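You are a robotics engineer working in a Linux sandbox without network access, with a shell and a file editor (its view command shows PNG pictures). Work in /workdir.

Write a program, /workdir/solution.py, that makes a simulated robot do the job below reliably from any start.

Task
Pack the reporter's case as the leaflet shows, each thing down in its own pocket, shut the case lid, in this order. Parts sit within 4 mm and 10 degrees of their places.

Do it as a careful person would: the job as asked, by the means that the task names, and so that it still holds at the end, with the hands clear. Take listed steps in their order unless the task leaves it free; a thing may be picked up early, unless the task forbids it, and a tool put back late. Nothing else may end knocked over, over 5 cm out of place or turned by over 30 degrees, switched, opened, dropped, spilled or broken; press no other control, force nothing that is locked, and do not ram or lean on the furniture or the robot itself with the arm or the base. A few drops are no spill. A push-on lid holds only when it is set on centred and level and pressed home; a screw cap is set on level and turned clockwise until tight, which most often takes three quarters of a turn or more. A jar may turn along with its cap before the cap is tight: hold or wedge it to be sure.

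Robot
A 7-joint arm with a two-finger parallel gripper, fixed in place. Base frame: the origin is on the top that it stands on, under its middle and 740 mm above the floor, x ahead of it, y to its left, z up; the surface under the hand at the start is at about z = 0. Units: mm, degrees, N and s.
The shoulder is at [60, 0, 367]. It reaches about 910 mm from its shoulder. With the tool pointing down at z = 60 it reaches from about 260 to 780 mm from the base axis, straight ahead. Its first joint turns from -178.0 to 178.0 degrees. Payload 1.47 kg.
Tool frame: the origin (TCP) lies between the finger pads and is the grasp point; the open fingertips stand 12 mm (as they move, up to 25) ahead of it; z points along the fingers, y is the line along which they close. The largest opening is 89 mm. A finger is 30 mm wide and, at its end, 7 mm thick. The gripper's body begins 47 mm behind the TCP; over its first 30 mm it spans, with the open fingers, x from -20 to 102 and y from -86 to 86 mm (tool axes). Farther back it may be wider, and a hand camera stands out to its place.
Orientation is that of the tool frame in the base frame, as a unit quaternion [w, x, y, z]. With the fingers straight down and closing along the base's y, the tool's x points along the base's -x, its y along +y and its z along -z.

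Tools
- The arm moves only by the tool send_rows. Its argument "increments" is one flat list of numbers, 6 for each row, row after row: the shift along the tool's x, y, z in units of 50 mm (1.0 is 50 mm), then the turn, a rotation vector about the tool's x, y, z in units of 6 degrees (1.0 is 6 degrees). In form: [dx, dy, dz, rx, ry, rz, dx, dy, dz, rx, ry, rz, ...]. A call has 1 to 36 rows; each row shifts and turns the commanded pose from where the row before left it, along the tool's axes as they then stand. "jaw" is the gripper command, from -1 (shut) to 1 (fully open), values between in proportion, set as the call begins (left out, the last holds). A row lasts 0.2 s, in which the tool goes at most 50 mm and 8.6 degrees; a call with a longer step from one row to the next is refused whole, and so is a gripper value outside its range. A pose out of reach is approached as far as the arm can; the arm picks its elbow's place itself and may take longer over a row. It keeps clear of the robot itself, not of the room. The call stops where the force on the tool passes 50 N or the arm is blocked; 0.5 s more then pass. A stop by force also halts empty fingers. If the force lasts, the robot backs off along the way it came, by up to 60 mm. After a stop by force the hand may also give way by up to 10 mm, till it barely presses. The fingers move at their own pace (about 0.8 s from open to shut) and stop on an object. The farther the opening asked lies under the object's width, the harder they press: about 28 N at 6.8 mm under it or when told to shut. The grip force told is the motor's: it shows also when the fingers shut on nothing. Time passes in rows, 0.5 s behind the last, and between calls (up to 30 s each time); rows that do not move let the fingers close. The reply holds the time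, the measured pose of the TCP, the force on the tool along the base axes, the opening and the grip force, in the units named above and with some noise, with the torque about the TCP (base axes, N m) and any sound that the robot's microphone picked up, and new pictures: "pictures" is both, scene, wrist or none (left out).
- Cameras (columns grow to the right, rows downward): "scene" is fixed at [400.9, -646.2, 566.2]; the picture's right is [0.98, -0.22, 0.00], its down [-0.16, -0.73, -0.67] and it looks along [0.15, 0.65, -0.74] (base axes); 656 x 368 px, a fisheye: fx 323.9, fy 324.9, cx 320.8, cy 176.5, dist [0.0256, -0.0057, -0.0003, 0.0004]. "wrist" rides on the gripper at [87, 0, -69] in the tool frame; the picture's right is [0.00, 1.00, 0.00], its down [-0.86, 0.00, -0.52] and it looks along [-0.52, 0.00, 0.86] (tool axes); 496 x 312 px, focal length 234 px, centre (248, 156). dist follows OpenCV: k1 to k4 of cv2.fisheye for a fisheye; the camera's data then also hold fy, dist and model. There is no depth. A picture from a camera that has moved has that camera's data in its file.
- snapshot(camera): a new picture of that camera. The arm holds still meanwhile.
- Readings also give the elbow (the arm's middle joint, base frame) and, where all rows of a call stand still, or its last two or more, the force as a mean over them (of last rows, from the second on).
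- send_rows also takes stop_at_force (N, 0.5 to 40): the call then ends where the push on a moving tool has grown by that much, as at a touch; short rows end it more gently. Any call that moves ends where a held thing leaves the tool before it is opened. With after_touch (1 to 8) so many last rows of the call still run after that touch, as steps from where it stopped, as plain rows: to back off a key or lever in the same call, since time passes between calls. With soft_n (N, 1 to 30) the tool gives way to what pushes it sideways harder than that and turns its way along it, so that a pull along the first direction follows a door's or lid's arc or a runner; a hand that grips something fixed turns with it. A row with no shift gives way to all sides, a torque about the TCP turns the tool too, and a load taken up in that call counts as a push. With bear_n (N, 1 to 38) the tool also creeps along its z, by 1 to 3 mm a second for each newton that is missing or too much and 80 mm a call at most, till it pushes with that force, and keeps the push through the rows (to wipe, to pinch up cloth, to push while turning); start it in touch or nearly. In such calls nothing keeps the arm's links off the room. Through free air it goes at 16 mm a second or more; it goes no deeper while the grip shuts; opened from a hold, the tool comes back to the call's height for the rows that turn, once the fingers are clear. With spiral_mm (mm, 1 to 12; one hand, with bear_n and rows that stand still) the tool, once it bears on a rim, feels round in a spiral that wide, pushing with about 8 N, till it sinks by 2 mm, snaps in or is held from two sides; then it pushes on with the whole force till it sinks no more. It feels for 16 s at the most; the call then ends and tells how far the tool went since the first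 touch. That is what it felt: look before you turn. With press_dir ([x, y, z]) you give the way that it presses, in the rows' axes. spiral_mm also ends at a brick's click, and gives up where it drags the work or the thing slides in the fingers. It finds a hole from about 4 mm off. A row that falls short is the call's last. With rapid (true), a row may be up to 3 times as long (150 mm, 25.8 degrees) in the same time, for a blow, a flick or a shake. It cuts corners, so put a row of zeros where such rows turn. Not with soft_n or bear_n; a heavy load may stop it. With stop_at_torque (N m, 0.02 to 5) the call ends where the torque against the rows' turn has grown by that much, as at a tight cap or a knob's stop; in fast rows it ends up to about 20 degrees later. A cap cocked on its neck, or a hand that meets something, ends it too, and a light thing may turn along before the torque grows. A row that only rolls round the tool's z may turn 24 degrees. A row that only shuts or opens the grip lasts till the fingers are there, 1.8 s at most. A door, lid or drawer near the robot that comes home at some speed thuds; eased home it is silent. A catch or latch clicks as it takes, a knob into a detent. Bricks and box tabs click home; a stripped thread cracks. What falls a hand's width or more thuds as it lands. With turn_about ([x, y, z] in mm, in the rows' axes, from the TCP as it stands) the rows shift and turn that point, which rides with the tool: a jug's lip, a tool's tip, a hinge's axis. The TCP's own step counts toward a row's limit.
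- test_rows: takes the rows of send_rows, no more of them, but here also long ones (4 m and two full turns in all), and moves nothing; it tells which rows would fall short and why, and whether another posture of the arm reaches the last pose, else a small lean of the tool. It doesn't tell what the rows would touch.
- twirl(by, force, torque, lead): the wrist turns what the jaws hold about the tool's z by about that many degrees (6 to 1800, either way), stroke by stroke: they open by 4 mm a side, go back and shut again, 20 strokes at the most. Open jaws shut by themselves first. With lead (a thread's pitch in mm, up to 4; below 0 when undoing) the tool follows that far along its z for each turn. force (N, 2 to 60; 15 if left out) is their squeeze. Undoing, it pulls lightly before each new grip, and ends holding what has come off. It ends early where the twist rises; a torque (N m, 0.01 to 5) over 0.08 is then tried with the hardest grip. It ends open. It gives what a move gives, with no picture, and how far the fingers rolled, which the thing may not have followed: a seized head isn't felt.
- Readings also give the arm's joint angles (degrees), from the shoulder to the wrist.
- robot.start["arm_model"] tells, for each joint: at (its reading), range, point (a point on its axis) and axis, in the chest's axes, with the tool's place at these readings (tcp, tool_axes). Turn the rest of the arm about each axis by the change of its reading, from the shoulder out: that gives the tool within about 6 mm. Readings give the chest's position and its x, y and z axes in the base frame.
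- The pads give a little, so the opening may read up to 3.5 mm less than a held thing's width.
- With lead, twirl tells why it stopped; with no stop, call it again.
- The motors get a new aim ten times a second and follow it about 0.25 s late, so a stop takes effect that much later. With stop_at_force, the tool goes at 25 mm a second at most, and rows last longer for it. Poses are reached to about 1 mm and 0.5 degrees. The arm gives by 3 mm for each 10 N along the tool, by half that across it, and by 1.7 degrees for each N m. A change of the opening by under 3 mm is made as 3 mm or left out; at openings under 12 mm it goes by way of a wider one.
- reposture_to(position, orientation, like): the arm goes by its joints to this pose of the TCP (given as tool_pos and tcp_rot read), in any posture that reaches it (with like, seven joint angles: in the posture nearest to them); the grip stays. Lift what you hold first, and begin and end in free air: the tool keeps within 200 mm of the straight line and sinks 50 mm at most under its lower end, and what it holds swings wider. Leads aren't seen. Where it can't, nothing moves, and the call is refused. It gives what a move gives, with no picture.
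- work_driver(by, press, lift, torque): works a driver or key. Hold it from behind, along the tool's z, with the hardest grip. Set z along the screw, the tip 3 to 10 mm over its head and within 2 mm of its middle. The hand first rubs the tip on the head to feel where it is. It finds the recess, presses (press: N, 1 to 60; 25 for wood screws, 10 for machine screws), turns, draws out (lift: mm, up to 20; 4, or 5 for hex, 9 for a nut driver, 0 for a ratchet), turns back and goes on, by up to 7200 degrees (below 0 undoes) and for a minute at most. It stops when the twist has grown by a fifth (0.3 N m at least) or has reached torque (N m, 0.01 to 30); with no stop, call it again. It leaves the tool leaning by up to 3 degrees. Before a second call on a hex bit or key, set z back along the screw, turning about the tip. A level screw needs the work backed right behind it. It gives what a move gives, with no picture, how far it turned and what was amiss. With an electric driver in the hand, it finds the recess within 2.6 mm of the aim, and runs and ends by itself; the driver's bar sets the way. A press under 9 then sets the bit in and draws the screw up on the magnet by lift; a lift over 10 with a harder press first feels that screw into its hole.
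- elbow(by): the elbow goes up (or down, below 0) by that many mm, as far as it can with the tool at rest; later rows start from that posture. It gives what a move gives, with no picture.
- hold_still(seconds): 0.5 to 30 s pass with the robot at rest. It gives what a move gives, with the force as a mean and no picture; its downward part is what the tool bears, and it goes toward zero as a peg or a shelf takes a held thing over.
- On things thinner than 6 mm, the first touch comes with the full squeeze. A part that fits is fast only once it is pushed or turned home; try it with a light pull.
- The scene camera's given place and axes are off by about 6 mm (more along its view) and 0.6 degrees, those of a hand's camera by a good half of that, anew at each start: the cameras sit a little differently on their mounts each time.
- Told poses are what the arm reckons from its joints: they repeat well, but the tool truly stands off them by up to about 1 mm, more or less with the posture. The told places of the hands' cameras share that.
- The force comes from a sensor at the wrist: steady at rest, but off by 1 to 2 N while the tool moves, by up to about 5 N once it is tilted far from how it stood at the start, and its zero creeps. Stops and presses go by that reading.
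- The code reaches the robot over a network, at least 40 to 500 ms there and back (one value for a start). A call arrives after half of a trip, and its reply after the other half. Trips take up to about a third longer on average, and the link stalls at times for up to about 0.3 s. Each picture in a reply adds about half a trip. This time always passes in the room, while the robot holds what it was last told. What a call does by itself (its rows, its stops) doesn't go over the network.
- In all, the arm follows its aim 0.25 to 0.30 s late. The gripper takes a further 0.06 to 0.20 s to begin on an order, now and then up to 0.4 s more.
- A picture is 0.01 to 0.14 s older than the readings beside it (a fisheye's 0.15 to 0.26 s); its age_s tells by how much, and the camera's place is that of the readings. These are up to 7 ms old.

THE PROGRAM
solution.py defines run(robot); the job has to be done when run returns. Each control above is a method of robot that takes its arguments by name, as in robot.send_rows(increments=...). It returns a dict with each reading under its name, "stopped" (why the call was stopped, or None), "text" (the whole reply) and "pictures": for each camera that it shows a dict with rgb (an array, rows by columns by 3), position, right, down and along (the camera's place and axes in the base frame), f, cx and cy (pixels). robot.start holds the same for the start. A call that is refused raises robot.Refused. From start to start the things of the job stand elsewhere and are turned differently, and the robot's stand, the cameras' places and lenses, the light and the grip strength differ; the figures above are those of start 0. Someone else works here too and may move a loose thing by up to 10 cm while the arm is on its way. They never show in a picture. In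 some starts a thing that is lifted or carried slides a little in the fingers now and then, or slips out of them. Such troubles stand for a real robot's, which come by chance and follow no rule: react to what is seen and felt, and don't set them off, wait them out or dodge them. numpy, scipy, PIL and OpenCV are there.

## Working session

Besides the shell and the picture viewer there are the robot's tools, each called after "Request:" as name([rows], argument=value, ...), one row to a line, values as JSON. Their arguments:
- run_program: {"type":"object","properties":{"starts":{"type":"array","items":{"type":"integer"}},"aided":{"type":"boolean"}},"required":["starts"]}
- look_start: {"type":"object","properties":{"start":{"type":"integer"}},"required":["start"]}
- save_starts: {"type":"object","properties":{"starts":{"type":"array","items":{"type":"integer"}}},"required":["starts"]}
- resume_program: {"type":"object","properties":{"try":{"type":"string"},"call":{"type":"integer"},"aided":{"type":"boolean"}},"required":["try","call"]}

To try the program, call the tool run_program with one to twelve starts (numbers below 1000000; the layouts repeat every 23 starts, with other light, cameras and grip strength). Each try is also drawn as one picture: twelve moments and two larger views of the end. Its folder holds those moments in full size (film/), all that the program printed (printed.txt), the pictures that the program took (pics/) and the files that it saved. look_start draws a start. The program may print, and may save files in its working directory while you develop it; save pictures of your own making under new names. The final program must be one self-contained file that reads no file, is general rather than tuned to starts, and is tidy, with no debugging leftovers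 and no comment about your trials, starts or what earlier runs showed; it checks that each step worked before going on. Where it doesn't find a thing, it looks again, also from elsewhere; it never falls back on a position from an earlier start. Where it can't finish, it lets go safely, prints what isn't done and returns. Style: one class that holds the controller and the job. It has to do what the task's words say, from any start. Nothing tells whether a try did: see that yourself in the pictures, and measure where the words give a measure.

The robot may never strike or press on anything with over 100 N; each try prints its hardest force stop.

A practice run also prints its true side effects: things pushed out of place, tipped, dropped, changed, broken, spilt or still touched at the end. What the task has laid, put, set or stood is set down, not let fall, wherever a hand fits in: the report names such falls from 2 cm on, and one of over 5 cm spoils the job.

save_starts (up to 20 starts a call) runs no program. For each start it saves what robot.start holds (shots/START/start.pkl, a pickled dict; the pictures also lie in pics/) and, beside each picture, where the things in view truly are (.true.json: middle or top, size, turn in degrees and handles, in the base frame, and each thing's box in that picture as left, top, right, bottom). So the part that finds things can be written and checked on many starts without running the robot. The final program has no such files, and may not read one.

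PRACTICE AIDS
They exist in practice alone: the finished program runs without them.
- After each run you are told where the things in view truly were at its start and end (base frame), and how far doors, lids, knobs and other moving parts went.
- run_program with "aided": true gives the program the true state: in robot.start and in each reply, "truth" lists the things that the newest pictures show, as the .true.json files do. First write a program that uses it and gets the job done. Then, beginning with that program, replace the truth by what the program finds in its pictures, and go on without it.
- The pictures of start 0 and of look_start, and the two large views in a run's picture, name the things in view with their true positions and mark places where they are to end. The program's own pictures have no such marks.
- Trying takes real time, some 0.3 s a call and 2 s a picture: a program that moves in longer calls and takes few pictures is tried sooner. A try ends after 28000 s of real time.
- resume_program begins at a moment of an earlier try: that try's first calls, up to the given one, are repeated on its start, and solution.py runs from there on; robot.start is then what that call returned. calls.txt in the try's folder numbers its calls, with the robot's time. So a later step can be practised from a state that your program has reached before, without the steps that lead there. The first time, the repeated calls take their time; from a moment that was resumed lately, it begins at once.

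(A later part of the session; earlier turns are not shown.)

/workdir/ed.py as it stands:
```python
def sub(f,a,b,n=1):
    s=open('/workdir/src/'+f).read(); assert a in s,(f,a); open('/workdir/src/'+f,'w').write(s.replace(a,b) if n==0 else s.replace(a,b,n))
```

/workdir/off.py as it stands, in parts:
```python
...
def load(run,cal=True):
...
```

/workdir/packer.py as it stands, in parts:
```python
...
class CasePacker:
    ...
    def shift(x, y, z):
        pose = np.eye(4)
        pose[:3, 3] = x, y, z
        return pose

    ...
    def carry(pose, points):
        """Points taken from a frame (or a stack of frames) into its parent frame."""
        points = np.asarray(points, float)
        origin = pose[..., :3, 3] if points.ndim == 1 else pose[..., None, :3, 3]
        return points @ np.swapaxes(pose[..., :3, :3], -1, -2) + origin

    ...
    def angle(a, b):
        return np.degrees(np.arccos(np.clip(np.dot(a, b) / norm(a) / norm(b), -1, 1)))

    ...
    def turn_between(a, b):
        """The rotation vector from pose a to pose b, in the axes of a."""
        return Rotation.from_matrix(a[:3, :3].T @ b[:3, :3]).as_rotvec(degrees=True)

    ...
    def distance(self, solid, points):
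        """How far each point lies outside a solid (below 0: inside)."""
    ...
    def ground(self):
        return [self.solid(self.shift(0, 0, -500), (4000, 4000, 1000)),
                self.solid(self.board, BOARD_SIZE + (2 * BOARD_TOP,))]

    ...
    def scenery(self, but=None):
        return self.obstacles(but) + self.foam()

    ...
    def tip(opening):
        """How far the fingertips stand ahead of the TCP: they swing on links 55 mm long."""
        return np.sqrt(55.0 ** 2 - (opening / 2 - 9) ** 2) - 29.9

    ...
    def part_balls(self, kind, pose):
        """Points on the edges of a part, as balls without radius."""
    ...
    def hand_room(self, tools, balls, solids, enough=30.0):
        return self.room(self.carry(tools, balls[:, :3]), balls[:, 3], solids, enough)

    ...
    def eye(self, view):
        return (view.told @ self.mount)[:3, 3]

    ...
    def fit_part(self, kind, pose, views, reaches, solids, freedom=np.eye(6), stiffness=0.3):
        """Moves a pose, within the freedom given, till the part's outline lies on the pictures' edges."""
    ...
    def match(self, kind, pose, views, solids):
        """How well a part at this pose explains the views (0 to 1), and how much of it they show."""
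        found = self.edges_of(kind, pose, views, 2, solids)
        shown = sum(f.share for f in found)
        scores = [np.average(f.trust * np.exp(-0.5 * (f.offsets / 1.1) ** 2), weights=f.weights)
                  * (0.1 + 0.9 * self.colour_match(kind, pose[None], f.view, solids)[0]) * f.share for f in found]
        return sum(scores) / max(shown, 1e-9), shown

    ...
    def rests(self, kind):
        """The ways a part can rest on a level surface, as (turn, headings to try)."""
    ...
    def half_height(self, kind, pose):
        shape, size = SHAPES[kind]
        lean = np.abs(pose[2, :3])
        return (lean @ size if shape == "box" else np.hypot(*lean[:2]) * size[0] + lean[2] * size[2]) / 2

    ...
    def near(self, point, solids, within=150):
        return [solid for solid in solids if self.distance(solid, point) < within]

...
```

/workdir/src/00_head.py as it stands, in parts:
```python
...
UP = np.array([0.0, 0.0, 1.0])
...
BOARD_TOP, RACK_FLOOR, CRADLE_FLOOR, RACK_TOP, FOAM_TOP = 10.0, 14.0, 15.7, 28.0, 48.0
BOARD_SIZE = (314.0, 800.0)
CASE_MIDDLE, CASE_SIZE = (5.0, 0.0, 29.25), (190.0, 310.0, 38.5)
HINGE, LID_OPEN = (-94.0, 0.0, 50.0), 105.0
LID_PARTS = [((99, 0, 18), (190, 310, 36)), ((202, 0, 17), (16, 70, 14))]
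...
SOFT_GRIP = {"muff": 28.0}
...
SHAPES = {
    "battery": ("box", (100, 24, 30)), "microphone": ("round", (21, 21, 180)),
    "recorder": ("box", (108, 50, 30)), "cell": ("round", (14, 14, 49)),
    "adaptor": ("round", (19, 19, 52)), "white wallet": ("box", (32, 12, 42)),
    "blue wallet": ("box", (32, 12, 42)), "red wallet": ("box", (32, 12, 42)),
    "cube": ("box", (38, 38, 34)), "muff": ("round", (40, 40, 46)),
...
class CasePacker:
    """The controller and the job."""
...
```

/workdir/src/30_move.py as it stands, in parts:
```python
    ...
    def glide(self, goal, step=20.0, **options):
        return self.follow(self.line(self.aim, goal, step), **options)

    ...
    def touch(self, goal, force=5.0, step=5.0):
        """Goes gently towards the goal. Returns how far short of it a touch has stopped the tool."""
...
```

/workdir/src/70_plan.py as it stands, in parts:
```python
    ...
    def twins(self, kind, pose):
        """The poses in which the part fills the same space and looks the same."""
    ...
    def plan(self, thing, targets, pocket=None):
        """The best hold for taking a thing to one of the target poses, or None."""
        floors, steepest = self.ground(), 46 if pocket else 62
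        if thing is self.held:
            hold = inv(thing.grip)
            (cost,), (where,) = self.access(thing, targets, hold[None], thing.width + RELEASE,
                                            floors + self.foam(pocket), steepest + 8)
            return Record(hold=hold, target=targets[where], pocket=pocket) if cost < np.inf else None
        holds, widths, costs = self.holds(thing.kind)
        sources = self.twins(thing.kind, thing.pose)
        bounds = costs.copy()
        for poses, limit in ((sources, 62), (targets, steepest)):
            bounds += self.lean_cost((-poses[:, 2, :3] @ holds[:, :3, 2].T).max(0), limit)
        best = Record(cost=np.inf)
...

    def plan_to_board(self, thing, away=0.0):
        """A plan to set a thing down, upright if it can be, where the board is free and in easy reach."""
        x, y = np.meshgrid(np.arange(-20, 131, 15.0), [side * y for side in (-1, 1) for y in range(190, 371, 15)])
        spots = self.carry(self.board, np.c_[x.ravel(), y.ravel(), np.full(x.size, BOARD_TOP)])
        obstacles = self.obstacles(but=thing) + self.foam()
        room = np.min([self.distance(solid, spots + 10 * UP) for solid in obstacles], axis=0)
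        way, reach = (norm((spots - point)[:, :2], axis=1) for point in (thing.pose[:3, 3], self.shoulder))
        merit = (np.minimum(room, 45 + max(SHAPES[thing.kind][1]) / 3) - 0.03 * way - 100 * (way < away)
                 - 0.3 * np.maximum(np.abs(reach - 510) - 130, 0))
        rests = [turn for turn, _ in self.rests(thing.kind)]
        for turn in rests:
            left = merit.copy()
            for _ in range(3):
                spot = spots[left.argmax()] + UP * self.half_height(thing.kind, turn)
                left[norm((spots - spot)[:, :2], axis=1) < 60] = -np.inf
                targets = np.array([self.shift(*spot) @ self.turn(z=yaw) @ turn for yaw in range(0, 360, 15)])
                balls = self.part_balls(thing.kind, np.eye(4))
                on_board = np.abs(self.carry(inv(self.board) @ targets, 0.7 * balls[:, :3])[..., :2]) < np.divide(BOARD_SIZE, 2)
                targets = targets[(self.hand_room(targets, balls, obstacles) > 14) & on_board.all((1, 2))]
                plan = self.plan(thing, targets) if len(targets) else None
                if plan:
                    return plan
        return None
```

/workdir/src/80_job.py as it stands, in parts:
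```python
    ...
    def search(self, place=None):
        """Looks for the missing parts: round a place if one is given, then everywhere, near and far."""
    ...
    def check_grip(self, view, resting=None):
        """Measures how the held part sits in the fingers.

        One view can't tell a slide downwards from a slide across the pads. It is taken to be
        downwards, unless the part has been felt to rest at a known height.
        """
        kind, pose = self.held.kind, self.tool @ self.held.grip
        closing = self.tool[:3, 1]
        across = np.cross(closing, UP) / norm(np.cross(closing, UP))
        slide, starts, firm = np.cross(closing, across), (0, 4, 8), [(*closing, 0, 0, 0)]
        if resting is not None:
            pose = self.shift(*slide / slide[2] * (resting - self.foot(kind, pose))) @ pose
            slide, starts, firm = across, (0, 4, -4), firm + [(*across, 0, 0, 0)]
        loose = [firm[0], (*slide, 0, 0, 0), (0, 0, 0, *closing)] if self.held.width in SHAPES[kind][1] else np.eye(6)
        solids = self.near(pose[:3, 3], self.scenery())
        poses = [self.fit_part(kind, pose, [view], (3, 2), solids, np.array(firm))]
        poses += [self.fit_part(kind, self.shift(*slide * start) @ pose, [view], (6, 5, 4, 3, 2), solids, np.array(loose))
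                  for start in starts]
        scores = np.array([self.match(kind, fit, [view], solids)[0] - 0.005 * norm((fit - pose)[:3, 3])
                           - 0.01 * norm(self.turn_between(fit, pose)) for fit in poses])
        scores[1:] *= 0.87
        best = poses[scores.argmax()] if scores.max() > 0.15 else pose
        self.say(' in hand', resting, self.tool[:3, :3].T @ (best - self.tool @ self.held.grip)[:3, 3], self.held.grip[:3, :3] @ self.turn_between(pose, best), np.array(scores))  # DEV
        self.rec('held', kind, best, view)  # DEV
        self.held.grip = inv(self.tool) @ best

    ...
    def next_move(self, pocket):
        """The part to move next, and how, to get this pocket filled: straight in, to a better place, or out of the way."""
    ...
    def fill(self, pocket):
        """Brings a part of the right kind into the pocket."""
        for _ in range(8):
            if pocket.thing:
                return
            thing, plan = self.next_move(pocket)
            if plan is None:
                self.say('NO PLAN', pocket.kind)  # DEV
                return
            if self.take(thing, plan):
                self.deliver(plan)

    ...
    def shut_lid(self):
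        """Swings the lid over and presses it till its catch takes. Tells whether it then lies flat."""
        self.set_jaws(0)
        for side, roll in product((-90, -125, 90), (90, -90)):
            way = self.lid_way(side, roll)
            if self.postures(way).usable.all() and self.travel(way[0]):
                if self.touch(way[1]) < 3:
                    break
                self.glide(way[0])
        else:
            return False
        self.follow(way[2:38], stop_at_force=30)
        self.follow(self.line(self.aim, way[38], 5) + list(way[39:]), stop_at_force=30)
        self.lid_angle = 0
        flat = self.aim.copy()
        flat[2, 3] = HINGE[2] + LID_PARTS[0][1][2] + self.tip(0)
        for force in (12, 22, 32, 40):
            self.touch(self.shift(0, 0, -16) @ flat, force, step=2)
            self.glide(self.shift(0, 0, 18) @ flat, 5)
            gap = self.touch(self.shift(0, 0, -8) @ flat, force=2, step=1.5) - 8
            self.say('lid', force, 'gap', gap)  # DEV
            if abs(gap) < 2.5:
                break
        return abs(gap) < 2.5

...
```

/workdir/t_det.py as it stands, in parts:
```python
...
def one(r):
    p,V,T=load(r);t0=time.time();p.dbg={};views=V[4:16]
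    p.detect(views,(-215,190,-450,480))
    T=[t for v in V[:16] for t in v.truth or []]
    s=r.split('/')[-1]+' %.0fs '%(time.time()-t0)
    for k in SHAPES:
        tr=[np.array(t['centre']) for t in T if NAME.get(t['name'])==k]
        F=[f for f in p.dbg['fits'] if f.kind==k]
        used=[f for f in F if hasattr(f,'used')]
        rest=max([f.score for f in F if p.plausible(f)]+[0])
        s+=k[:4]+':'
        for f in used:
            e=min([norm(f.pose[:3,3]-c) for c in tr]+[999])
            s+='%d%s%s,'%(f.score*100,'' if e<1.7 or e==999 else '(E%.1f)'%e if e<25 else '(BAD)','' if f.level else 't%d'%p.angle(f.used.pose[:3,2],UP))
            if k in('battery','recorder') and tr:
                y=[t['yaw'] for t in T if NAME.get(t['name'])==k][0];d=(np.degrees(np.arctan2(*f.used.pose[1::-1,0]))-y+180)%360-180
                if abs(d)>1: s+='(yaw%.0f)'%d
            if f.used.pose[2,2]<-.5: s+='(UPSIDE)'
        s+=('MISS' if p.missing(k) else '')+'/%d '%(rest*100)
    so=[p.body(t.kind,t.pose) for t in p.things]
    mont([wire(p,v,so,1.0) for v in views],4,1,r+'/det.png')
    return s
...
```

View /workdir/v/a.png

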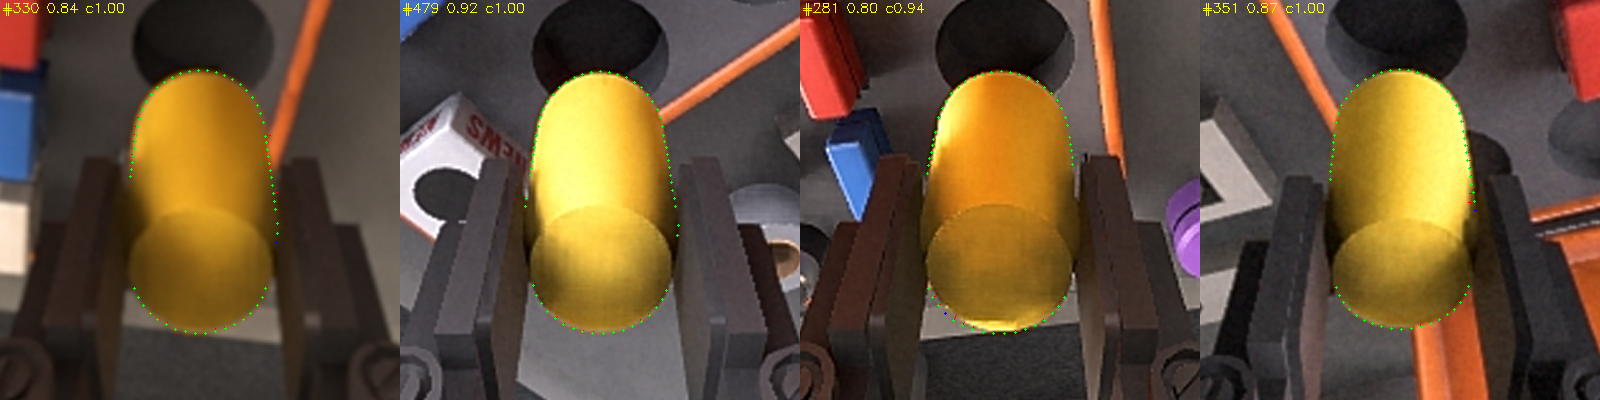

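```bash
cd /workdir && python3 - <<'EOF'
from ed import sub
s=open('src/80_job.py').read()
a=s.index('        solids = self.near(pose[:3, 3], self.scenery())\n        poses = [self.fit_part');b=s.index('        scores[1:] *= 0.87')
s=s[:a]+'''        solids = self.near(pose[:3, 3], self.scenery())
        squash = np.diag([1, self.opening / self.held.width if kind in SOFT_GRIP else 1, 1, 1])
        squash = self.tool @ squash @ inv(self.tool)
        fits = [self.fit_part(kind, squash @ pose, [view], (3, 2), solids, np.array(firm))]
        for start in starts:
            slid = squash @ self.shift(*slide * start) @ pose
            fits.append(self.fit_part(kind, slid, [view], (6, 5, 4, 3, 2), solids, np.array(loose)))
        poses = inv(squash) @ fits
        scores = np.array([self.match(kind, fit, [view], solids)[0] for fit in fits])
        scores -= [0.005 * norm((fit - pose)[:3, 3]) + 0.01 * norm(self.turn_between(fit, pose)) for fit in poses]
'''+s[b:]
open('src/80_job.py','w').write(s)
sub('80_job.py','''        flat[2, 3] = HINGE[2] + LID_PARTS[0][1][2] + self.tip(0)
        for force in (12, 22, 32, 40):
            self.touch(self.shift(0, 0, -16) @ flat, force, step=2)
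            self.glide(self.shift(0, 0, 18) @ flat, 5)''','''        flat[2, 3] = SHUT_LID_TOP + self.tip(0)
        for force in (14, 22, 32, 40):
            self.touch(self.shift(0, 0, -16) @ flat, force, step=2)
            self.glide(self.shift(0, 0, 20) @ flat, 5)''')
sub('00_head.py','HINGE, LID_OPEN = (-94.0, 0.0, 50.0), 105.0','HINGE, LID_OPEN, SHUT_LID_TOP = (-94.0, 0.0, 50.0), 105.0, 81.0')
sub('80_job.py','''            if pocket.thing:
                return
            thing, plan''','''            if all(thing.pocket for thing in self.things if thing.kind == pocket.kind) and not pocket.thing:
                self.search()
            if pocket.thing:
                return
            thing, plan''')
s=open('src/70_plan.py').read()
a=s.index('    def plan_to_board(')
s=s[:a]+'''    def free_spots(self, thing, away):
        """A few places on the board for a thing, free and in easy reach, the best first."""
        x, y = np.meshgrid(np.arange(-20, 131, 15.0), [side * y for side in (-1, 1) for y in range(190, 371, 15)])
        spots = self.carry(self.board, np.c_[x.ravel(), y.ravel(), np.full(x.size, BOARD_TOP)])
        room = np.min([self.distance(solid, spots + 10 * UP) for solid in self.scenery(but=thing)], axis=0)
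        way, reach = (norm((spots - point)[:, :2], axis=1) for point in (thing.pose[:3, 3], self.shoulder))
        merit = (np.minimum(room, 45 + max(SHAPES[thing.kind][1]) / 3) - 0.03 * way - 100 * (way < away)
                 - 0.3 * np.maximum(np.abs(reach - 510) - 130, 0))
        for _ in range(4):
            spot = spots[merit.argmax()]
            merit[norm(spots - spot, axis=1) < 60] = -np.inf
            yield spot

    def poses_at(self, thing, spot, turn):
        """The poses, all round, in which a thing can rest at a spot on the board without touching another."""
        middle = self.shift(*spot + UP * self.half_height(thing.kind, turn))
        poses = np.array([middle @ self.turn(z=yaw) @ turn for yaw in range(0, 360, 15)])
        balls = self.part_balls(thing.kind, np.eye(4))
        feet = self.carry(inv(self.board) @ poses, 0.7 * balls[:, :3])[..., :2]
        on_board = (np.abs(feet) < np.divide(BOARD_SIZE, 2)).all((1, 2))
        return poses[on_board & (self.hand_room(poses, balls, self.scenery(but=thing)) > 14)]

    def plan_to_board(self, thing, away=0.0):
        """A plan to set a thing down on the free board: upright, or else lying so that it can then be stood up."""
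        upright, *lying = [turn for turn, _ in self.rests(thing.kind)]
        for spot in self.free_spots(thing, away):
            plan = self.plan(thing, self.poses_at(thing, spot, upright))
            if plan:
                return plan
        for spot, turn in product(self.free_spots(thing, max(away, 60)), lying):
            for pose in sorted(self.poses_at(thing, spot, turn), key=lambda pose: pose[:3, 2] @ spot)[:12:2]:
                plan = self.plan(thing, self.twins(thing.kind, pose))
                laid = Record(kind=thing.kind, pose=pose, pocket=None)
                if plan and self.plan(laid, self.poses_at(thing, spot, upright)):
                    return plan
        return None

'''
open('src/70_plan.py','w').write(s)
sub('70_plan.py','''        floors, steepest = self.ground(), 46 if pocket else 62
''','''        floors, steepest = self.ground(), 46 if pocket else 62
        if not len(targets):
            return None
''')
EOF
python3 - <<'EOF'
s=open('/workdir/t_det.py').read()
s=s.replace("views=V[4:16]","n=14 if int(r.split('/')[-1][:3])<12 else 16;views=V[4:n]").replace("V[:16]","V[:n]").replace("    so=[p.body","    pickle.dump([(t.kind,t.pose,t.level) for t in p.things],open(r+'/things2.pkl','wb'))\n    so=[p.body")
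open('/workdir/t_det.py','w').write(s)
EOF
cat > t_plan2.py <<'EOF'
"""t_plan2.py RUN[:state idx].. : plays the fill logic offline from a saved state"""
from off import *
import sys
from multiprocessing import Pool
def desc(p,pl):
    a,b=pl.source@pl.hold,pl.target@pl.hold
    return '%.0f(t%.0f/%.0f%s)'%(pl.cost,p.angle(-a[:3,2],UP),p.angle(-b[:3,2],UP),' narrow' if pl.opening-pl.width<6 else '')
def state(arg):
    r,_,i=arg.partition(':');r='runs/'+r
    p=CasePacker(Record(start=pickle.load(open(r+'/log.pkl','rb'))[0][2]))
    S=pickle.load(open(r+'/states.pkl','rb'));i=int(i) if i else min(S)
    p.case,p.board,p.mount,things,p.barred=S[i]
    for k,po,l,pk in things:
        t=Record(kind=k,pose=po,level=l,pocket=p.pockets[pk[0]] if pk else None,views=[]);p.things.append(t)
        if pk: t.pocket.thing=t
    return p
def play(p):
    s='';t0=time.time()
    for step in p.steps:
      for pk in step+step:
        for _ in range(6):
            if pk.thing: break
            t1=time.time();t,pl=p.next_move(pk);d=time.time()-t1
            if not pl: s+='NONE:'+pk.kind+' ';break
            if not pl.pocket or pl.cost>25 or d>8: s+=('' if pl.pocket else 'STAGE ' if pl.target[2,2]>.5 or t.kind=='microphone' else 'LAY ')+t.kind[:4]+desc(p,pl)+('[%.0fs] '%d if d>8 else ' ')
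            t.pose=pl.target
            if pl.pocket: t.pocket,pk.thing=pk,t
    return s+'%.0fs'%(time.time()-t0)
def one(arg): return arg+' '+play(state(arg))
if __name__=='__main__':
    with Pool(2) as P:
        for s in P.imap(one,sys.argv[1:]): print(s,flush=True)
EOF
OMP_NUM_THREADS=1 python3 t_plan2.py 011_start3:129 011_start3:151 011_start0 011_start1; ./build.sh dev/full.py
```

```text
011_start3:129 LAY cell5(t0/0)[17s] STAGE cell50(t30/60) tape29(t15/15) 35s
011_start3:151 LAY cell5(t0/0)[15s] STAGE cell51(t30/60) tape29(t15/15) 33s
011_start0 micr29(t0/0) NONE:recorder NONE:recorder STAGE blue46(t30/60) STAGE red 34(t45/45) tape29(t15/15) 26s
011_start1 micr29(t0/0) NONE:recorder NONE:recorder LAY adap11(t10/0)[12s] STAGE adap51(t45/45) tape29(t15/15) 34s
```

Request:
run_program(starts=[8,13,15,2,4,5,6,7], aided=true)

```text
start 8: the program ran to its end; ended at 687 s after 334 calls; force stops 0; side effects: none; picture: runs/013_start8/film.png
truly, at the start (base frame, mm): field recorder middle [586.0, -518.0, 25.0], turned 89.0 degrees; interview microphone middle [379.0, -570.0, 26.0], turned 90.0 degrees; teal battery pack middle [487.0, -621.0, 25.0], turned -130.0 degrees; green spare cell middle [345.0, -642.0, 35.0], turned -10.0 degrees; green spare cell middle [323.0, -468.0, 35.0], turned -113.0 degrees; green spare cell middle [422.0, -496.0, 35.0], turned 159.0 degrees; green spare cell middle [415.0, -572.0, 35.0], turned 107.0 degrees; barrel adaptor middle [492.0, 109.0, 36.0], turned 15.0 degrees; barrel adaptor middle [354.0, -56.0, 36.0], turned -35.0 degrees; barrel adaptor middle [313.0, 81.0, 36.0], turned -88.0 degrees; red card wallet middle [543.0, -105.0, 31.0], turned -79.0 degrees; blue card wallet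 middle [452.0, 53.0, 31.0], turned 114.0 degrees; white card wallet middle [357.0, 95.0, 31.0], turned 48.0 degrees; gaffer tape roll middle [470.0, -65.0, 23.0], turned 90.0 degrees; purple earphone pod middle [457.0, 1.0, 23.0], turned -176.0 degrees; yellow wind muff middle [571.0, -49.0, 33.0], turned 31.0 degrees
truly, at the end (base frame, mm): case lid middle [443.0, -285.0, 74.0], turned to -0.0 degrees (shut 0.0, open 105.0); orange reporter case middle [458.0, -285.0, 30.0], turned 90.0 degrees; grey parts board middle [435.0, -285.0, 14.0], turned 90.0 degrees
truly, parts that move: case lid turns from 0 (shut) to 105 (open) degrees: -0 at the start, -0 to -0 on the way, -0 at the end
[70] REFUSED [-65.5, 44.9, -3.6, 91.7, 48.1, 42.2, 165.9] [-; [271] REFIND pod
[332] lid 14 gap 0.04
The case is packed and shut.
END t=687 calls=334 real=871 takes=19 retaps=0

start 13: the program did not end by itself; ended at 9146 s after 4757 calls; force stops 2, the hardest at 128 N; side effects: rk pod on the floor; rk muff on the floor; rk cube on the floor; picture: runs/013_start13/film.png
truly, at the start (base frame, mm): field recorder middle [746.0, 21.0, 25.0], turned 174.0 degrees; interview microphone middle [671.0, -135.0, 26.0], turned 135.0 degrees; teal battery pack middle [727.0, -106.0, 25.0], turned -67.0 degrees; green spare cell middle [690.0, -35.0, 35.0], turned 177.0 degrees; green spare cell middle [644.0, -243.0, 35.0], turned -174.0 degrees; green spare cell middle [557.0, -109.0, 35.0], turned -145.0 degrees; barrel adaptor middle [299.0, 193.0, 36.0], turned -91.0 degrees; barrel adaptor middle [226.0, 219.0, 40.0], turned 135.0 degrees; barrel adaptor middle [332.0, 320.0, 36.0], turned 55.0 degrees; red card wallet middle [372.0, 380.0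, 31.0], turned -92.0 degrees; blue card wallet middle [225.0, 269.0, 36.0], turned -47.0 degrees; white card wallet middle [276.0, 400.0, 31.0], turned -93.0 degrees; gaffer tape roll middle [361.0, 268.0, 23.0], turned -114.0 degrees; purple earphone pod middle [226.0, 372.0, 23.0], turned -151.0 degrees; yellow wind muff middle [457.0, 344.0, 33.0], turned 98.0 degrees; news cube middle [170.0, 327.0, 27.0], turned 104.0 degrees
truly, at the end (base frame, mm): field recorder middle [947.0, -34.0, 49.0], turned 117.0 degrees; interview microphone middle [831.0, -56.0, 45.0], turned 117.0 degrees; teal battery pack middle [893.0, -62.0, 49.0], turned 116.0 degrees; barrel adaptor middle [868.0, 60.0, 44.0], turned -71.0 degrees; barrel adaptor middle [903.0, 79.0, 44.0], turned -31.0 degrees; barrel adaptor middle [832.0, 42.0, 44.0], turned 16.0 degrees; red card wallet middle [813.0, 253.0, 16.0], turned 62.0 degrees; blue card wallet middle [625.0, 278.0, 32.0], turned -63.0 degrees; white card wallet middle [890.0, 114.0, 45.0], turned -63.0 degrees; gaffer tape roll middle [781.0, 216.0, 23.0], turned -134.0 degrees; purple earphone pod middle [607.0, 517.0, -727.0], turned 93.0 degrees; yellow wind muff middle [835.0, 478.0, -720.0], turned -177.0 degrees; case lid middle [728.0, -48.0, 142.0], turned to 105.0 degrees (shut 0.0, open 105.0); packing leaflet middle [451.0, -397.0, 133.0], turned 132.0 degrees; orange reporter case middle [877.0, 27.0, 30.0], turned 117.0 degrees; grey parts board middle [843.0, 37.0, 14.0], turned 117.0 degrees
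truly, parts that move: case lid turns from 0 (shut) to 105 (open) degrees: 105 at the start, 105 to 105 on the way, 105 at the end

start 15: the program did not end by itself; ended at 2676 s after 1250 calls; force stops 0; side effects: none; picture: runs/013_start15/film.png
truly, at the start (base frame, mm): field recorder middle [809.0, 2.0, 25.0], turned -12.0 degrees; interview microphone middle [636.0, -100.0, 26.0], turned 135.0 degrees; teal battery pack middle [692.0, -84.0, 25.0], turned 130.0 degrees; green spare cell middle [585.0, -102.0, 35.0], turned -95.0 degrees; barrel adaptor middle [226.0, 219.0, 40.0], turned 135.0 degrees; barrel adaptor middle [225.0, 376.0, 36.0], turned -131.0 degrees; barrel adaptor middle [414.0, 357.0, 36.0], turned -116.0 degrees; red card wallet middle [245.0, 255.0, 31.0], turned -138.0 degrees; blue card wallet middle [220.0, 434.0, 31.0], turned 163.0 degrees; white card wallet middle [382.0, 384.0, 31.0], turned -59.0 degrees; gaffer tape roll middle [334.0, 301.0, 23.0], turned 13.0 degrees; purple earphone pod middle [272.0, 393.0, 23.0], turned 135.0 degrees; yellow wind muff middle [318.0, 427.0, 33.0], turned 138.0 degrees; news cube middle [264.0, 488.0, 27.0], turned 175.0 degrees; case lid middle [372.0, 40.0, 142.0], turned to 105.0 degrees (shut 0.0, open 105.0); teal t-shirt middle [-73.0, 399.0, 36.0], its own corners (two of the hem, then the upper outer ends) [[-129.0, 348.0, 1.0], [-89.0, 425.0, 2.0], [10.0, 356.0, 10.0], [-158.0, 407.0, 1.0]], the middle of its top edge [27.0, 418.0, 2.0], 17% lying open
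truly, at the end (base frame, mm): field recorder middle [576.0, 122.0, 49.0], turned 138.0 degrees; interview microphone middle [476.0, 60.0, 45.0], turned 138.0 degrees; teal battery pack middle [536.0, 77.0, 49.0], turned 138.0 degrees; green spare cell middle [466.0, 122.0, 43.0], turned 138.0 degrees; green spare cell middle [486.0, 145.0, 43.0], turned -42.0 degrees; green spare cell middle [681.0, -48.0, 17.0], turned -60.0 degrees; green spare cell middle [507.0, 167.0, 43.0], turned 87.0 degrees; barrel adaptor middle [494.0, 211.0, 44.0], turned 128.0 degrees; barrel adaptor middle [467.0, 180.0, 44.0], turned 156.0 degrees; barrel adaptor middle [440.0, 150.0, 44.0], turned 87.0 degrees; red card wallet middle [414.0, 176.0, 45.0], turned 138.0 degrees; blue card wallet middle [441.0, 207.0, 45.0], turned -42.0 degrees; white card wallet middle [469.0, 237.0, 45.0], turned 138.0 degrees; gaffer tape roll middle [386.0, 137.0, 50.0], turned 46.0 degrees; purple earphone pod middle [344.0, 175.0, 50.0], turned -132.0 degrees; yellow wind muff middle [384.0, 220.0, 47.0], turned -10.0 degrees
truly, parts that move: case lid turns from 0 (shut) to 105 (open) degrees: 105 at the start, 103.6 to 105 on the way, 105 at the end

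start 2: the program ran to its end; ended at 692 s after 351 calls; force stops 0; side effects: none; picture: runs/013_start2/film.png
truly, at the start (base frame, mm): field recorder middle [712.0, 495.0, 25.0], turned 174.0 degrees; interview microphone middle [620.0, 329.0, 26.0], turned 180.0 degrees; teal battery pack middle [551.0, 429.0, 25.0], turned -37.0 degrees; green spare cell middle [519.0, 185.0, 7.0], turned -1.0 degrees; green spare cell middle [555.0, 364.0, 35.0], turned 116.0 degrees; green spare cell middle [670.0, 214.0, 25.0], turned -101.0 degrees; green spare cell middle [609.0, 289.0, 35.0], turned -135.0 degrees; barrel adaptor middle [-41.0, 441.0, 36.0], turned -116.0 degrees; barrel adaptor middle [21.0, 302.0, 36.0], turned 42.0 degrees; barrel adaptor middle [91.0, 302.0, 36.0], turned 127.0 degrees; red card wallet middle [147.0, 348.0, 31.0], turned -89.0 degrees; blue card wallet middle [-63.0, 515.0, 31.0], turned -92.0 degrees; white card wallet middle [158.0, 266.0, 31.0], turned -105.0 degrees; gaffer tape roll middle [109.0, 405.0, 23.0], turned 48.0 degrees; purple earphone pod middle [-52.0, 351.0, 23.0], turned -8.0 degrees; yellow wind muff middle [27.0, 434.0, 33.0], turned 99.0 degrees
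truly, at the end (base frame, mm): case lid middle [337.0, 390.0, 74.0], turned to -0.0 degrees (shut 0.0, open 105.0); orange reporter case middle [337.0, 405.0, 30.0], turned -179.0 degrees; grey parts board middle [335.0, 385.0, 14.0], turned 180.0 degrees
truly, parts that move: case lid turns from 0 (shut) to 105 (open) degrees: -0 at the start, -0 to -0 on the way, -0 at the end
[75] REFIND recorder
[350] lid 14 gap -0.16
The case is packed and shut.
END t=692 calls=352 real=911 takes=19 retaps=2

start 4: the program ran to its end; ended at 802 s after 344 calls; force stops 0; side effects: none; picture: runs/013_start4/film.png
truly, at the start (base frame, mm): field recorder middle [803.0, -87.0, 25.0], turned 150.0 degrees; interview microphone middle [602.0, -133.0, 26.0], turned 135.0 degrees; teal battery pack middle [658.0, 2.0, 25.0], turned -30.0 degrees; green spare cell middle [447.0, -120.0, 35.0], turned 114.0 degrees; green spare cell middle [484.0, -203.0, 7.0], turned -47.0 degrees; green spare cell middle [600.0, -38.0, 35.0], turned 24.0 degrees; green spare cell middle [567.0, -263.0, 25.0], turned -14.0 degrees; barrel adaptor middle [282.0, 217.0, 36.0], turned 58.0 degrees; barrel adaptor middle [153.0, 433.0, 9.0], turned 44.0 degrees; barrel adaptor middle [147.0, 337.0, 36.0], turned 122.0 degrees; red card wallet middle [291.0, 348.0, 31.0], turned -128.0 degrees; blue card wallet middle [227.0, 401.0, 31.0], turned -70.0 degrees; white card wallet middle [376.0, 381.0, 31.0], turned -133.0 degrees; gaffer tape roll middle [250.0, 496.0, 20.0], turned -94.0 degrees; purple earphone pod middle [248.0, 315.0, 23.0], turned -96.0 degrees; yellow wind muff middle [325.0, 287.0, 33.0], turned -21.0 degrees
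truly, at the end (base frame, mm): case lid middle [444.0, 112.0, 74.0], turned to -0.0 degrees (shut 0.0, open 105.0); orange reporter case middle [455.0, 123.0, 30.0], turned 135.0 degrees; grey parts board middle [439.0, 106.0, 14.0], turned 135.0 degrees
truly, parts that move: case lid turns from 0 (shut) to 105 (open) degrees: -0 at the start, -0 to -0 on the way, -0 at the end

[343] lid 14 gap 0.34
The case is packed and shut.
END t=801 calls=345 real=974 takes=20 retaps=0

start 5: the program ran to its end; ended at 645 s after 310 calls; force stops 0; side effects: none; picture: runs/013_start5/film.png
truly, at the start (base frame, mm): field recorder middle [644.0, 506.0, 25.0], turned 54.0 degrees; interview microphone middle [620.0, 329.0, 26.0], turned -180.0 degrees; teal battery pack middle [542.0, 442.0, 25.0], turned -76.0 degrees; green spare cell middle [630.0, 367.0, 35.0], turned 158.0 degrees; green spare cell middle [607.0, 293.0, 35.0], turned 45.0 degrees; green spare cell middle [703.0, 383.0, 35.0], turned 166.0 degrees; barrel adaptor middle [129.0, 424.0, 36.0], turned -38.0 degrees; barrel adaptor middle [154.0, 523.0, 36.0], turned -14.0 degrees; barrel adaptor middle [87.0, 299.0, 36.0], turned 74.0 degrees; red card wallet middle [-43.0, 382.0, 31.0], turned -103.0 degrees; blue card wallet middle [71.0, 383.0, 31.0], turned 90.0 degrees; white card wallet middle [94.0, 462.0, 31.0], turned -80.0 degrees; gaffer tape roll middle [-54.0, 302.0, 23.0], turned -160.0 degrees; purple earphone pod middle [15.0, 420.0, 23.0], turned -180.0 degrees; yellow wind muff middle [80.0, 538.0, 33.0], turned -115.0 degrees; news cube middle [-80.0, 521.0, 23.0], turned 62.0 degrees
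truly, at the end (base frame, mm): case lid middle [335.0, 393.0, 74.0], turned to -0.0 degrees (shut 0.0, open 105.0); orange reporter case middle [335.0, 408.0, 30.0], turned -180.0 degrees; grey parts board middle [335.0, 385.0, 14.0], turned 180.0 degrees
truly, parts that move: case lid turns from 0 (shut) to 105 (open) degrees: -0 at the start, -0 to -0 on the way, -0 at the end

[309] lid 14 gap -0.16
The case is packed and shut.
END t=645 calls=311 real=828 takes=18 retaps=0

start 6: the program ran to its end; ended at 913 s after 418 calls; force stops 0; side effects: none; picture: runs/013_start6/film.png
truly, at the start (base frame, mm): field recorder middle [499.0, -595.0, 25.0], turned -15.0 degrees; interview microphone middle [329.0, -520.0, 26.0], turned 90.0 degrees; teal battery pack middle [416.0, -478.0, 25.0], turned 104.0 degrees; green spare cell middle [217.0, -404.0, 25.0], turned 64.0 degrees; green spare cell middle [190.0, -529.0, 7.0], turned -89.0 degrees; green spare cell middle [233.0, -492.0, 35.0], turned -55.0 degrees; green spare cell middle [467.0, -447.0, 35.0], turned 22.0 degrees; barrel adaptor middle [308.0, 195.0, 10.0], turned 180.0 degrees; barrel adaptor middle [265.0, 45.0, 40.0], turned 90.0 degrees; barrel adaptor middle [301.0, -1.0, 36.0], turned 124.0 degrees; red card wallet middle [386.0, 163.0, 31.0], turned 149.0 degrees; blue card wallet middle [272.0, -50.0, 31.0], turned -63.0 degrees; white card wallet middle [503.0, 207.0, 6.0], turned -87.0 degrees; gaffer tape roll middle [410.0, 15.0, 23.0], turned 33.0 degrees; purple earphone pod middle [387.0, 90.0, 23.0], turned 36.0 degrees; yellow wind muff middle [541.0, 4.0, 33.0], turned 1.0 degrees
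truly, at the end (base frame, mm): case lid middle [393.0, -235.0, 74.0], turned to -0.0 degrees (shut 0.0, open 105.0); orange reporter case middle [408.0, -235.0, 30.0], turned 90.0 degrees; grey parts board middle [385.0, -235.0, 14.0], turned 90.0 degrees
truly, parts that move: case lid turns from 0 (shut) to 105 (open) degrees: -0 at the start, -0 to -0 on the way, -0 at the end
[129]  tap 3 off [1.67, 0.3, 30.43] [-0.3, 0.5, -0.1] 14.0; [133]  tap 4 off [-0.54, -1.1, 29.82] [-0.2, 0.4, -0.1] 14.0; [137]  tap 5 off [1.31, -1.35, 30.02] [-0.2, 0.3, 0.0] 14.0; [141]  tap 6 off [-1.24, 0.02, 29.12] [-0.4, 0.1, -0.5] 14.0; [145]  tap 7 off [0.14, -2.38, 30.13] [-0.4, 0.4, 0.0] 14.0; [149]  tap 8 off [0.33, 0.92, 29.43] [-0.3, 0.4, 0.1] 14.0; [197] REFUSED [-55.6, 38.7, 2.0, 103.9, -56.2, 29.0, -81.2] ; [256] REFUSED [44.9, 16.7, 1.8, 134.6, -16.7, 58.3, -33.4] [
[415] lid 14 gap 0.24
The case is packed and shut.
END t=913 calls=417 real=1085 takes=22 retaps=8

start 7: the program ran to its end; ended at 950 s after 506 calls; force stops 0; side effects: none; picture: runs/013_start7/film.png
truly, at the start (base frame, mm): field recorder middle [419.0, -627.0, 25.0], turned 4.0 degrees; interview microphone middle [329.0, -520.0, 26.0], turned 90.0 degrees; teal battery pack middle [461.0, -525.0, 25.0], turned -39.0 degrees; green spare cell middle [366.0, -555.0, 35.0], turned -160.0 degrees; green spare cell middle [364.0, -487.0, 35.0], turned 22.0 degrees; green spare cell middle [241.0, -475.0, 35.0], turned -37.0 degrees; green spare cell middle [271.0, -405.0, 35.0], turned 46.0 degrees; barrel adaptor middle [280.0, -50.0, 36.0], turned 5.0 degrees; barrel adaptor middle [384.0, 197.0, 10.0], turned -2.0 degrees; barrel adaptor middle [269.0, 160.0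, 36.0], turned 149.0 degrees; red card wallet middle [304.0, 109.0, 31.0], turned -4.0 degrees; blue card wallet middle [485.0, 153.0, 31.0], turned -97.0 degrees; white card wallet middle [406.0, 48.0, 31.0], turned -94.0 degrees; gaffer tape roll middle [400.0, -6.0, 23.0], turned -145.0 degrees; purple earphone pod middle [426.0, 141.0, 23.0], turned -150.0 degrees; yellow wind muff middle [486.0, 25.0, 33.0], turned -45.0 degrees
truly, at the end (base frame, mm): case lid middle [393.0, -235.0, 74.0], turned to -0.0 degrees (shut 0.0, open 105.0); orange reporter case middle [408.0, -235.0, 30.0], turned 90.0 degrees; grey parts board middle [385.0, -235.0, 14.0], turned 90.0 degrees
truly, parts that move: case lid turns from 0 (shut) to 105 (open) degrees: -0 at the start, -0 to -0 on the way, -0 at the end
[40]  LOST 0.0; [41] REFIND battery; [75]  tap 3 off [0.8, -1.71, 14.57] [0.0, -0.5, -1.6] 23.9; [79]  tap 4 off [-0.15, 1.43, 12.57] [-0.3, -0.5, -1.5] 23.9; [83]  tap 5 off [-0.62, -1.04, 15.67] [0.2, 0.1, -1.2] 23.9; [87]  tap 6 off [1.22, 0.5, 16.77] [0.0, 0.2, -1.2] 23.9; [91]  tap 7 off [-1.11, 0.52, 9.37] [-0.5, 0.8, -0.8] 23.9; [95]  tap 8 off [0.84, -0.73, 10.94] [-1.3, 0.8, 1.8] 23.9; [128]  tap 3 off [-0.33, -0.42, 15.31] [0.3, 0.0, -1.9] 23.9; [132]  tap 4 off [0.12, 1.98, 1.81] [0.4, 0.4, 0.0] 23.9; [188]  NO WAY; [188]  LOST 0.0; [188] REFIND cell; [263] REFUSED [-54.0, 34.8, -3.5, 110.0, 59.5, 31.3, 73.0] [; [264]  NO WAY; [264]  LOST 0.0; [265] REFIND cell; [358] REFUSED [54.1, 38.2, -3.9, 108.3, -27.7, 79.9, 158.3] 
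[503] lid 22 gap 0.14
The case is packed and shut.
END t=950 calls=505 real=1111 takes=25 retaps=14
```

```bash
cd /workdir && ls -la runs/013_start13 runs/013_start15 | head -40; tail -5 runs/013_start13/printed.txt; tail -3 runs/013_start15/printed.txt; head -5 runs/013_start13/calls.txt; tail -3 runs/013_start13/calls.txt;  tail -3 runs/013_start15/calls.txt
```

```text
runs/013_start13:
total 1676
drwxr-xr-x  4 agent agent    4096 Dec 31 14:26 .
drwxr-xr-x 45 agent agent    4096 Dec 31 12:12 ..
-rw-r--r--  1 agent agent  120692 Jan  1  1970 calls.txt
drwxr-xr-x  2 agent agent    4096 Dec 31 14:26 film
-rw-r--r--  1 agent agent 1352565 Jan  1  1970 film.png
drwxr-xr-x  2 agent agent  122880 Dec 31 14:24 pics
-rw-r--r--  1 agent agent       0 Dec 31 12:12 printed.txt
-rw-r--r--  1 agent agent   97770 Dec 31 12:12 solution.py

runs/013_start15:
total 1580
drwxr-xr-x  4 agent agent    4096 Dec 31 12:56 .
drwxr-xr-x 45 agent agent    4096 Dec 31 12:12 ..
-rw-r--r--  1 agent agent   29558 Jan  1  1970 calls.txt
drwxr-xr-x  2 agent agent    4096 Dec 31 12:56 film
-rw-r--r--  1 agent agent 1435826 Jan  1  1970 film.png
drwxr-xr-x  2 agent agent   32768 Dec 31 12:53 pics
-rw-r--r--  1 agent agent       0 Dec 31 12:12 printed.txt
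-rw-r--r--  1 agent agent   97770 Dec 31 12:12 solution.py
1 1.7 s send_rows
2 4.7 s reposture_to
3 5.6 s send_rows
4 8.0 s reposture_to
5 8.9 s send_rows
4755 9143.0 s send_rows
4756 9144.9 s reposture_to
4757 9145.8 s send_rows
1248 2671.6 s send_rows
1249 2674.2 s reposture_to
1250 2675.4 s send_rows
```

View /workdir/runs/013_start13/film.png

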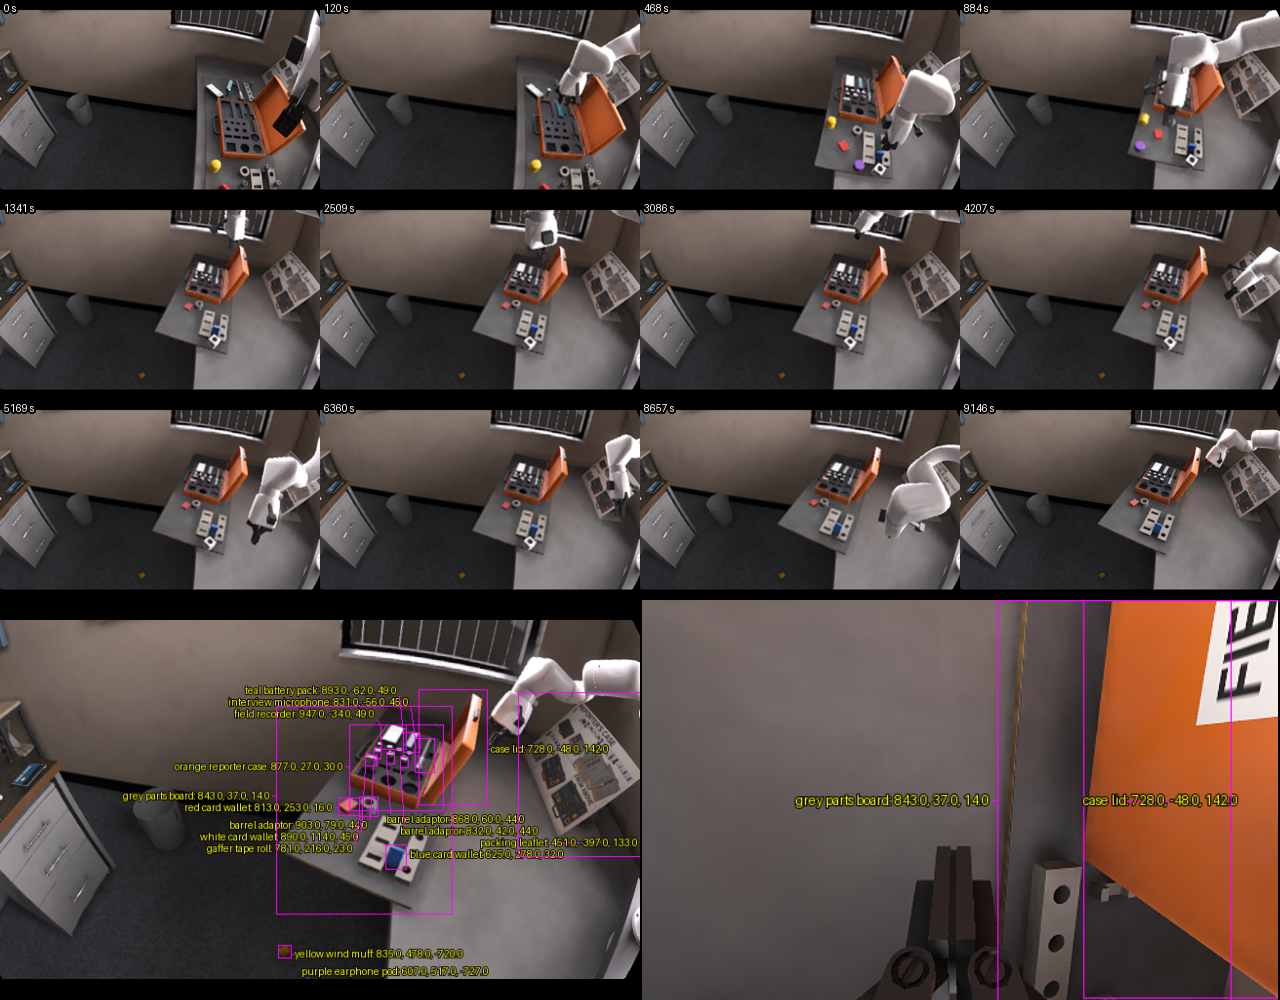

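```bash
cd /workdir
awk '$2>395 && $2<500' runs/013_start13/calls.txt | tr '\n' ';' | sed 's/send_rows/r/g; s/reposture_to/P/g'; echo; ls runs/013_start13/pics | sed -n '200,290p' | grep png | tr '\n' ' '; cat mont.py
```

```text
189 396.4 s r;190 397.4 s r;191 400.5 s r;192 402.9 s P;193 404.6 s r;194 405.8 s r;195 408.5 s r;196 409.9 s r;197 411.8 s r;198 413.4 s P;199 414.4 s r;200 415.9 s P;201 416.8 s r;202 419.1 s P;203 420.1 s r;204 422.5 s P;205 423.4 s r;206 431.0 s P;207 438.1 s P;208 439.0 s r;209 440.8 s P;210 441.7 s r;211 444.2 s P;212 445.2 s r;213 447.6 s P;214 449.3 s r;215 452.7 s P;216 454.4 s r;217 460.7 s r;218 467.7 s P;219 468.6 s r;220 470.3 s r;221 472.4 s P;222 473.3 s r;223 475.6 s P;224 476.5 s r;225 478.5 s P;226 479.4 s r;227 481.9 s P;228 482.8 s r;229 485.2 s P;230 486.1 s r;231 492.8 s P;232 494.5 s r;233 495.8 s P;234 497.4 s P;235 499.2 s P;
1188_wrist.png 1190_wrist.png 1192_wrist.png 1194_wrist.png 1198_wrist.png 1200_wrist.png 1202_wrist.png 1205_wrist.png 1208_wrist.png 1210_wrist.png 1212_wrist.png 1214_wrist.png 1216_wrist.png 1220_wrist.png 1224_wrist.png 1228_wrist.png 1230_wrist.png 1234_wrist.png 1236_wrist.png 123_wrist.png 1240_wrist.png 1242_wrist.png 1244_wrist.png 1246_wrist.png 1248_wrist.png 1250_wrist.png 1252_wrist.png 1254_wrist.png 1256_wrist.png 1258_wrist.png 1260_wrist.png 1262_wrist.png 1264_wrist.png 1266_wrist.png 1268_wrist.png 1272_wrist.png 1275_wrist.png 1279_wrist.png 1283_wrist.png 1287_wrist.png 1289_wrist.png 1291_wrist.png 1295_wrist.png 129_wrist.png 1300_wrist.png 1302_wrist.png import sys,cv2,numpy as np
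def mont(ims,cols,scale,out,labels=None):
    h=max(i.shape[0] for i in ims);w=max(i.shape[1] for i in ims)
    ims=[cv2.resize(cv2.copyMakeBorder(i,0,h-i.shape[0],0,w-i.shape[1],0),None,fx=scale,fy=scale,interpolation=cv2.INTER_CUBIC if scale>1 else cv2.INTER_AREA) for i in ims]
    if labels:
        for i,l in zip(ims,labels): cv2.putText(i,str(l),(3,14),0,0.5,(0,255,255),1)
    while len(ims)%cols: ims.append(ims[0]*0)
    cv2.imwrite(out,np.vstack([np.hstack(ims[i:i+cols]) for i in range(0,len(ims),cols)]))
if __name__=='__main__':
    mont([cv2.imread(f) for f in sys.argv[3:]],int(sys.argv[1]),float(sys.argv[2]),'/workdir/v/a.png',[f.split('/')[-1][:9] for f in sys.argv[3:]])
```

```bash
cd /workdir && python3 mont.py 4 0.8 $(for i in $(seq 189 230); do f=runs/013_start13/pics/${i}_wrist.png; [ -f $f ] && echo $f; done | head -16); cat runs/013_start13/pics/193_wrist.json | head -c 700
```

```text
cat: runs/013_start13/pics/193_wrist.json: No such file or directory
```

View /workdir/v/a.png

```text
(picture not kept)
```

```bash
cd /workdir && python3 mont.py 4 0.8 $(for i in $(seq 230 330); do f=runs/013_start13/pics/${i}_wrist.png; [ -f $f ] && echo $f; done | head -12); awk '$1>160 && $1<200' runs/013_start13/calls.txt | tr '\n' ';' | sed 's/send_rows/r/g; s/reposture_to/P/g'; ls runs/013_start13/film
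```

```text
161 341.6 s r;162 342.5 s r;163 345.2 s r;164 347.7 s P;165 349.4 s r;166 350.6 s r;167 353.3 s r;168 354.6 s r;169 356.6 s r;170 359.6 s P;171 360.5 s r;172 361.6 s r;173 366.3 s r;174 367.4 s r;175 369.1 s r;176 370.1 s r;177 373.0 s r;178 375.5 s P;179 377.2 s r;180 378.4 s r;181 381.2 s r;182 382.5 s r;183 384.4 s r;184 387.1 s P;185 388.0 s r;186 389.1 s r;187 393.6 s r;188 394.7 s r;189 396.4 s r;190 397.4 s r;191 400.5 s r;192 402.9 s P;193 404.6 s r;194 405.8 s r;195 408.5 s r;196 409.9 s r;197 411.8 s r;198 413.4 s P;199 414.4 s r;00_0s.png
01_120s.png
02_468s.png
03_884s.png
04_1341s.png
05_2509s.png
06_3086s.png
07_4207s.png
08_5169s.png
09_6360s.png
10_8657s.png
11_9146s.png
```

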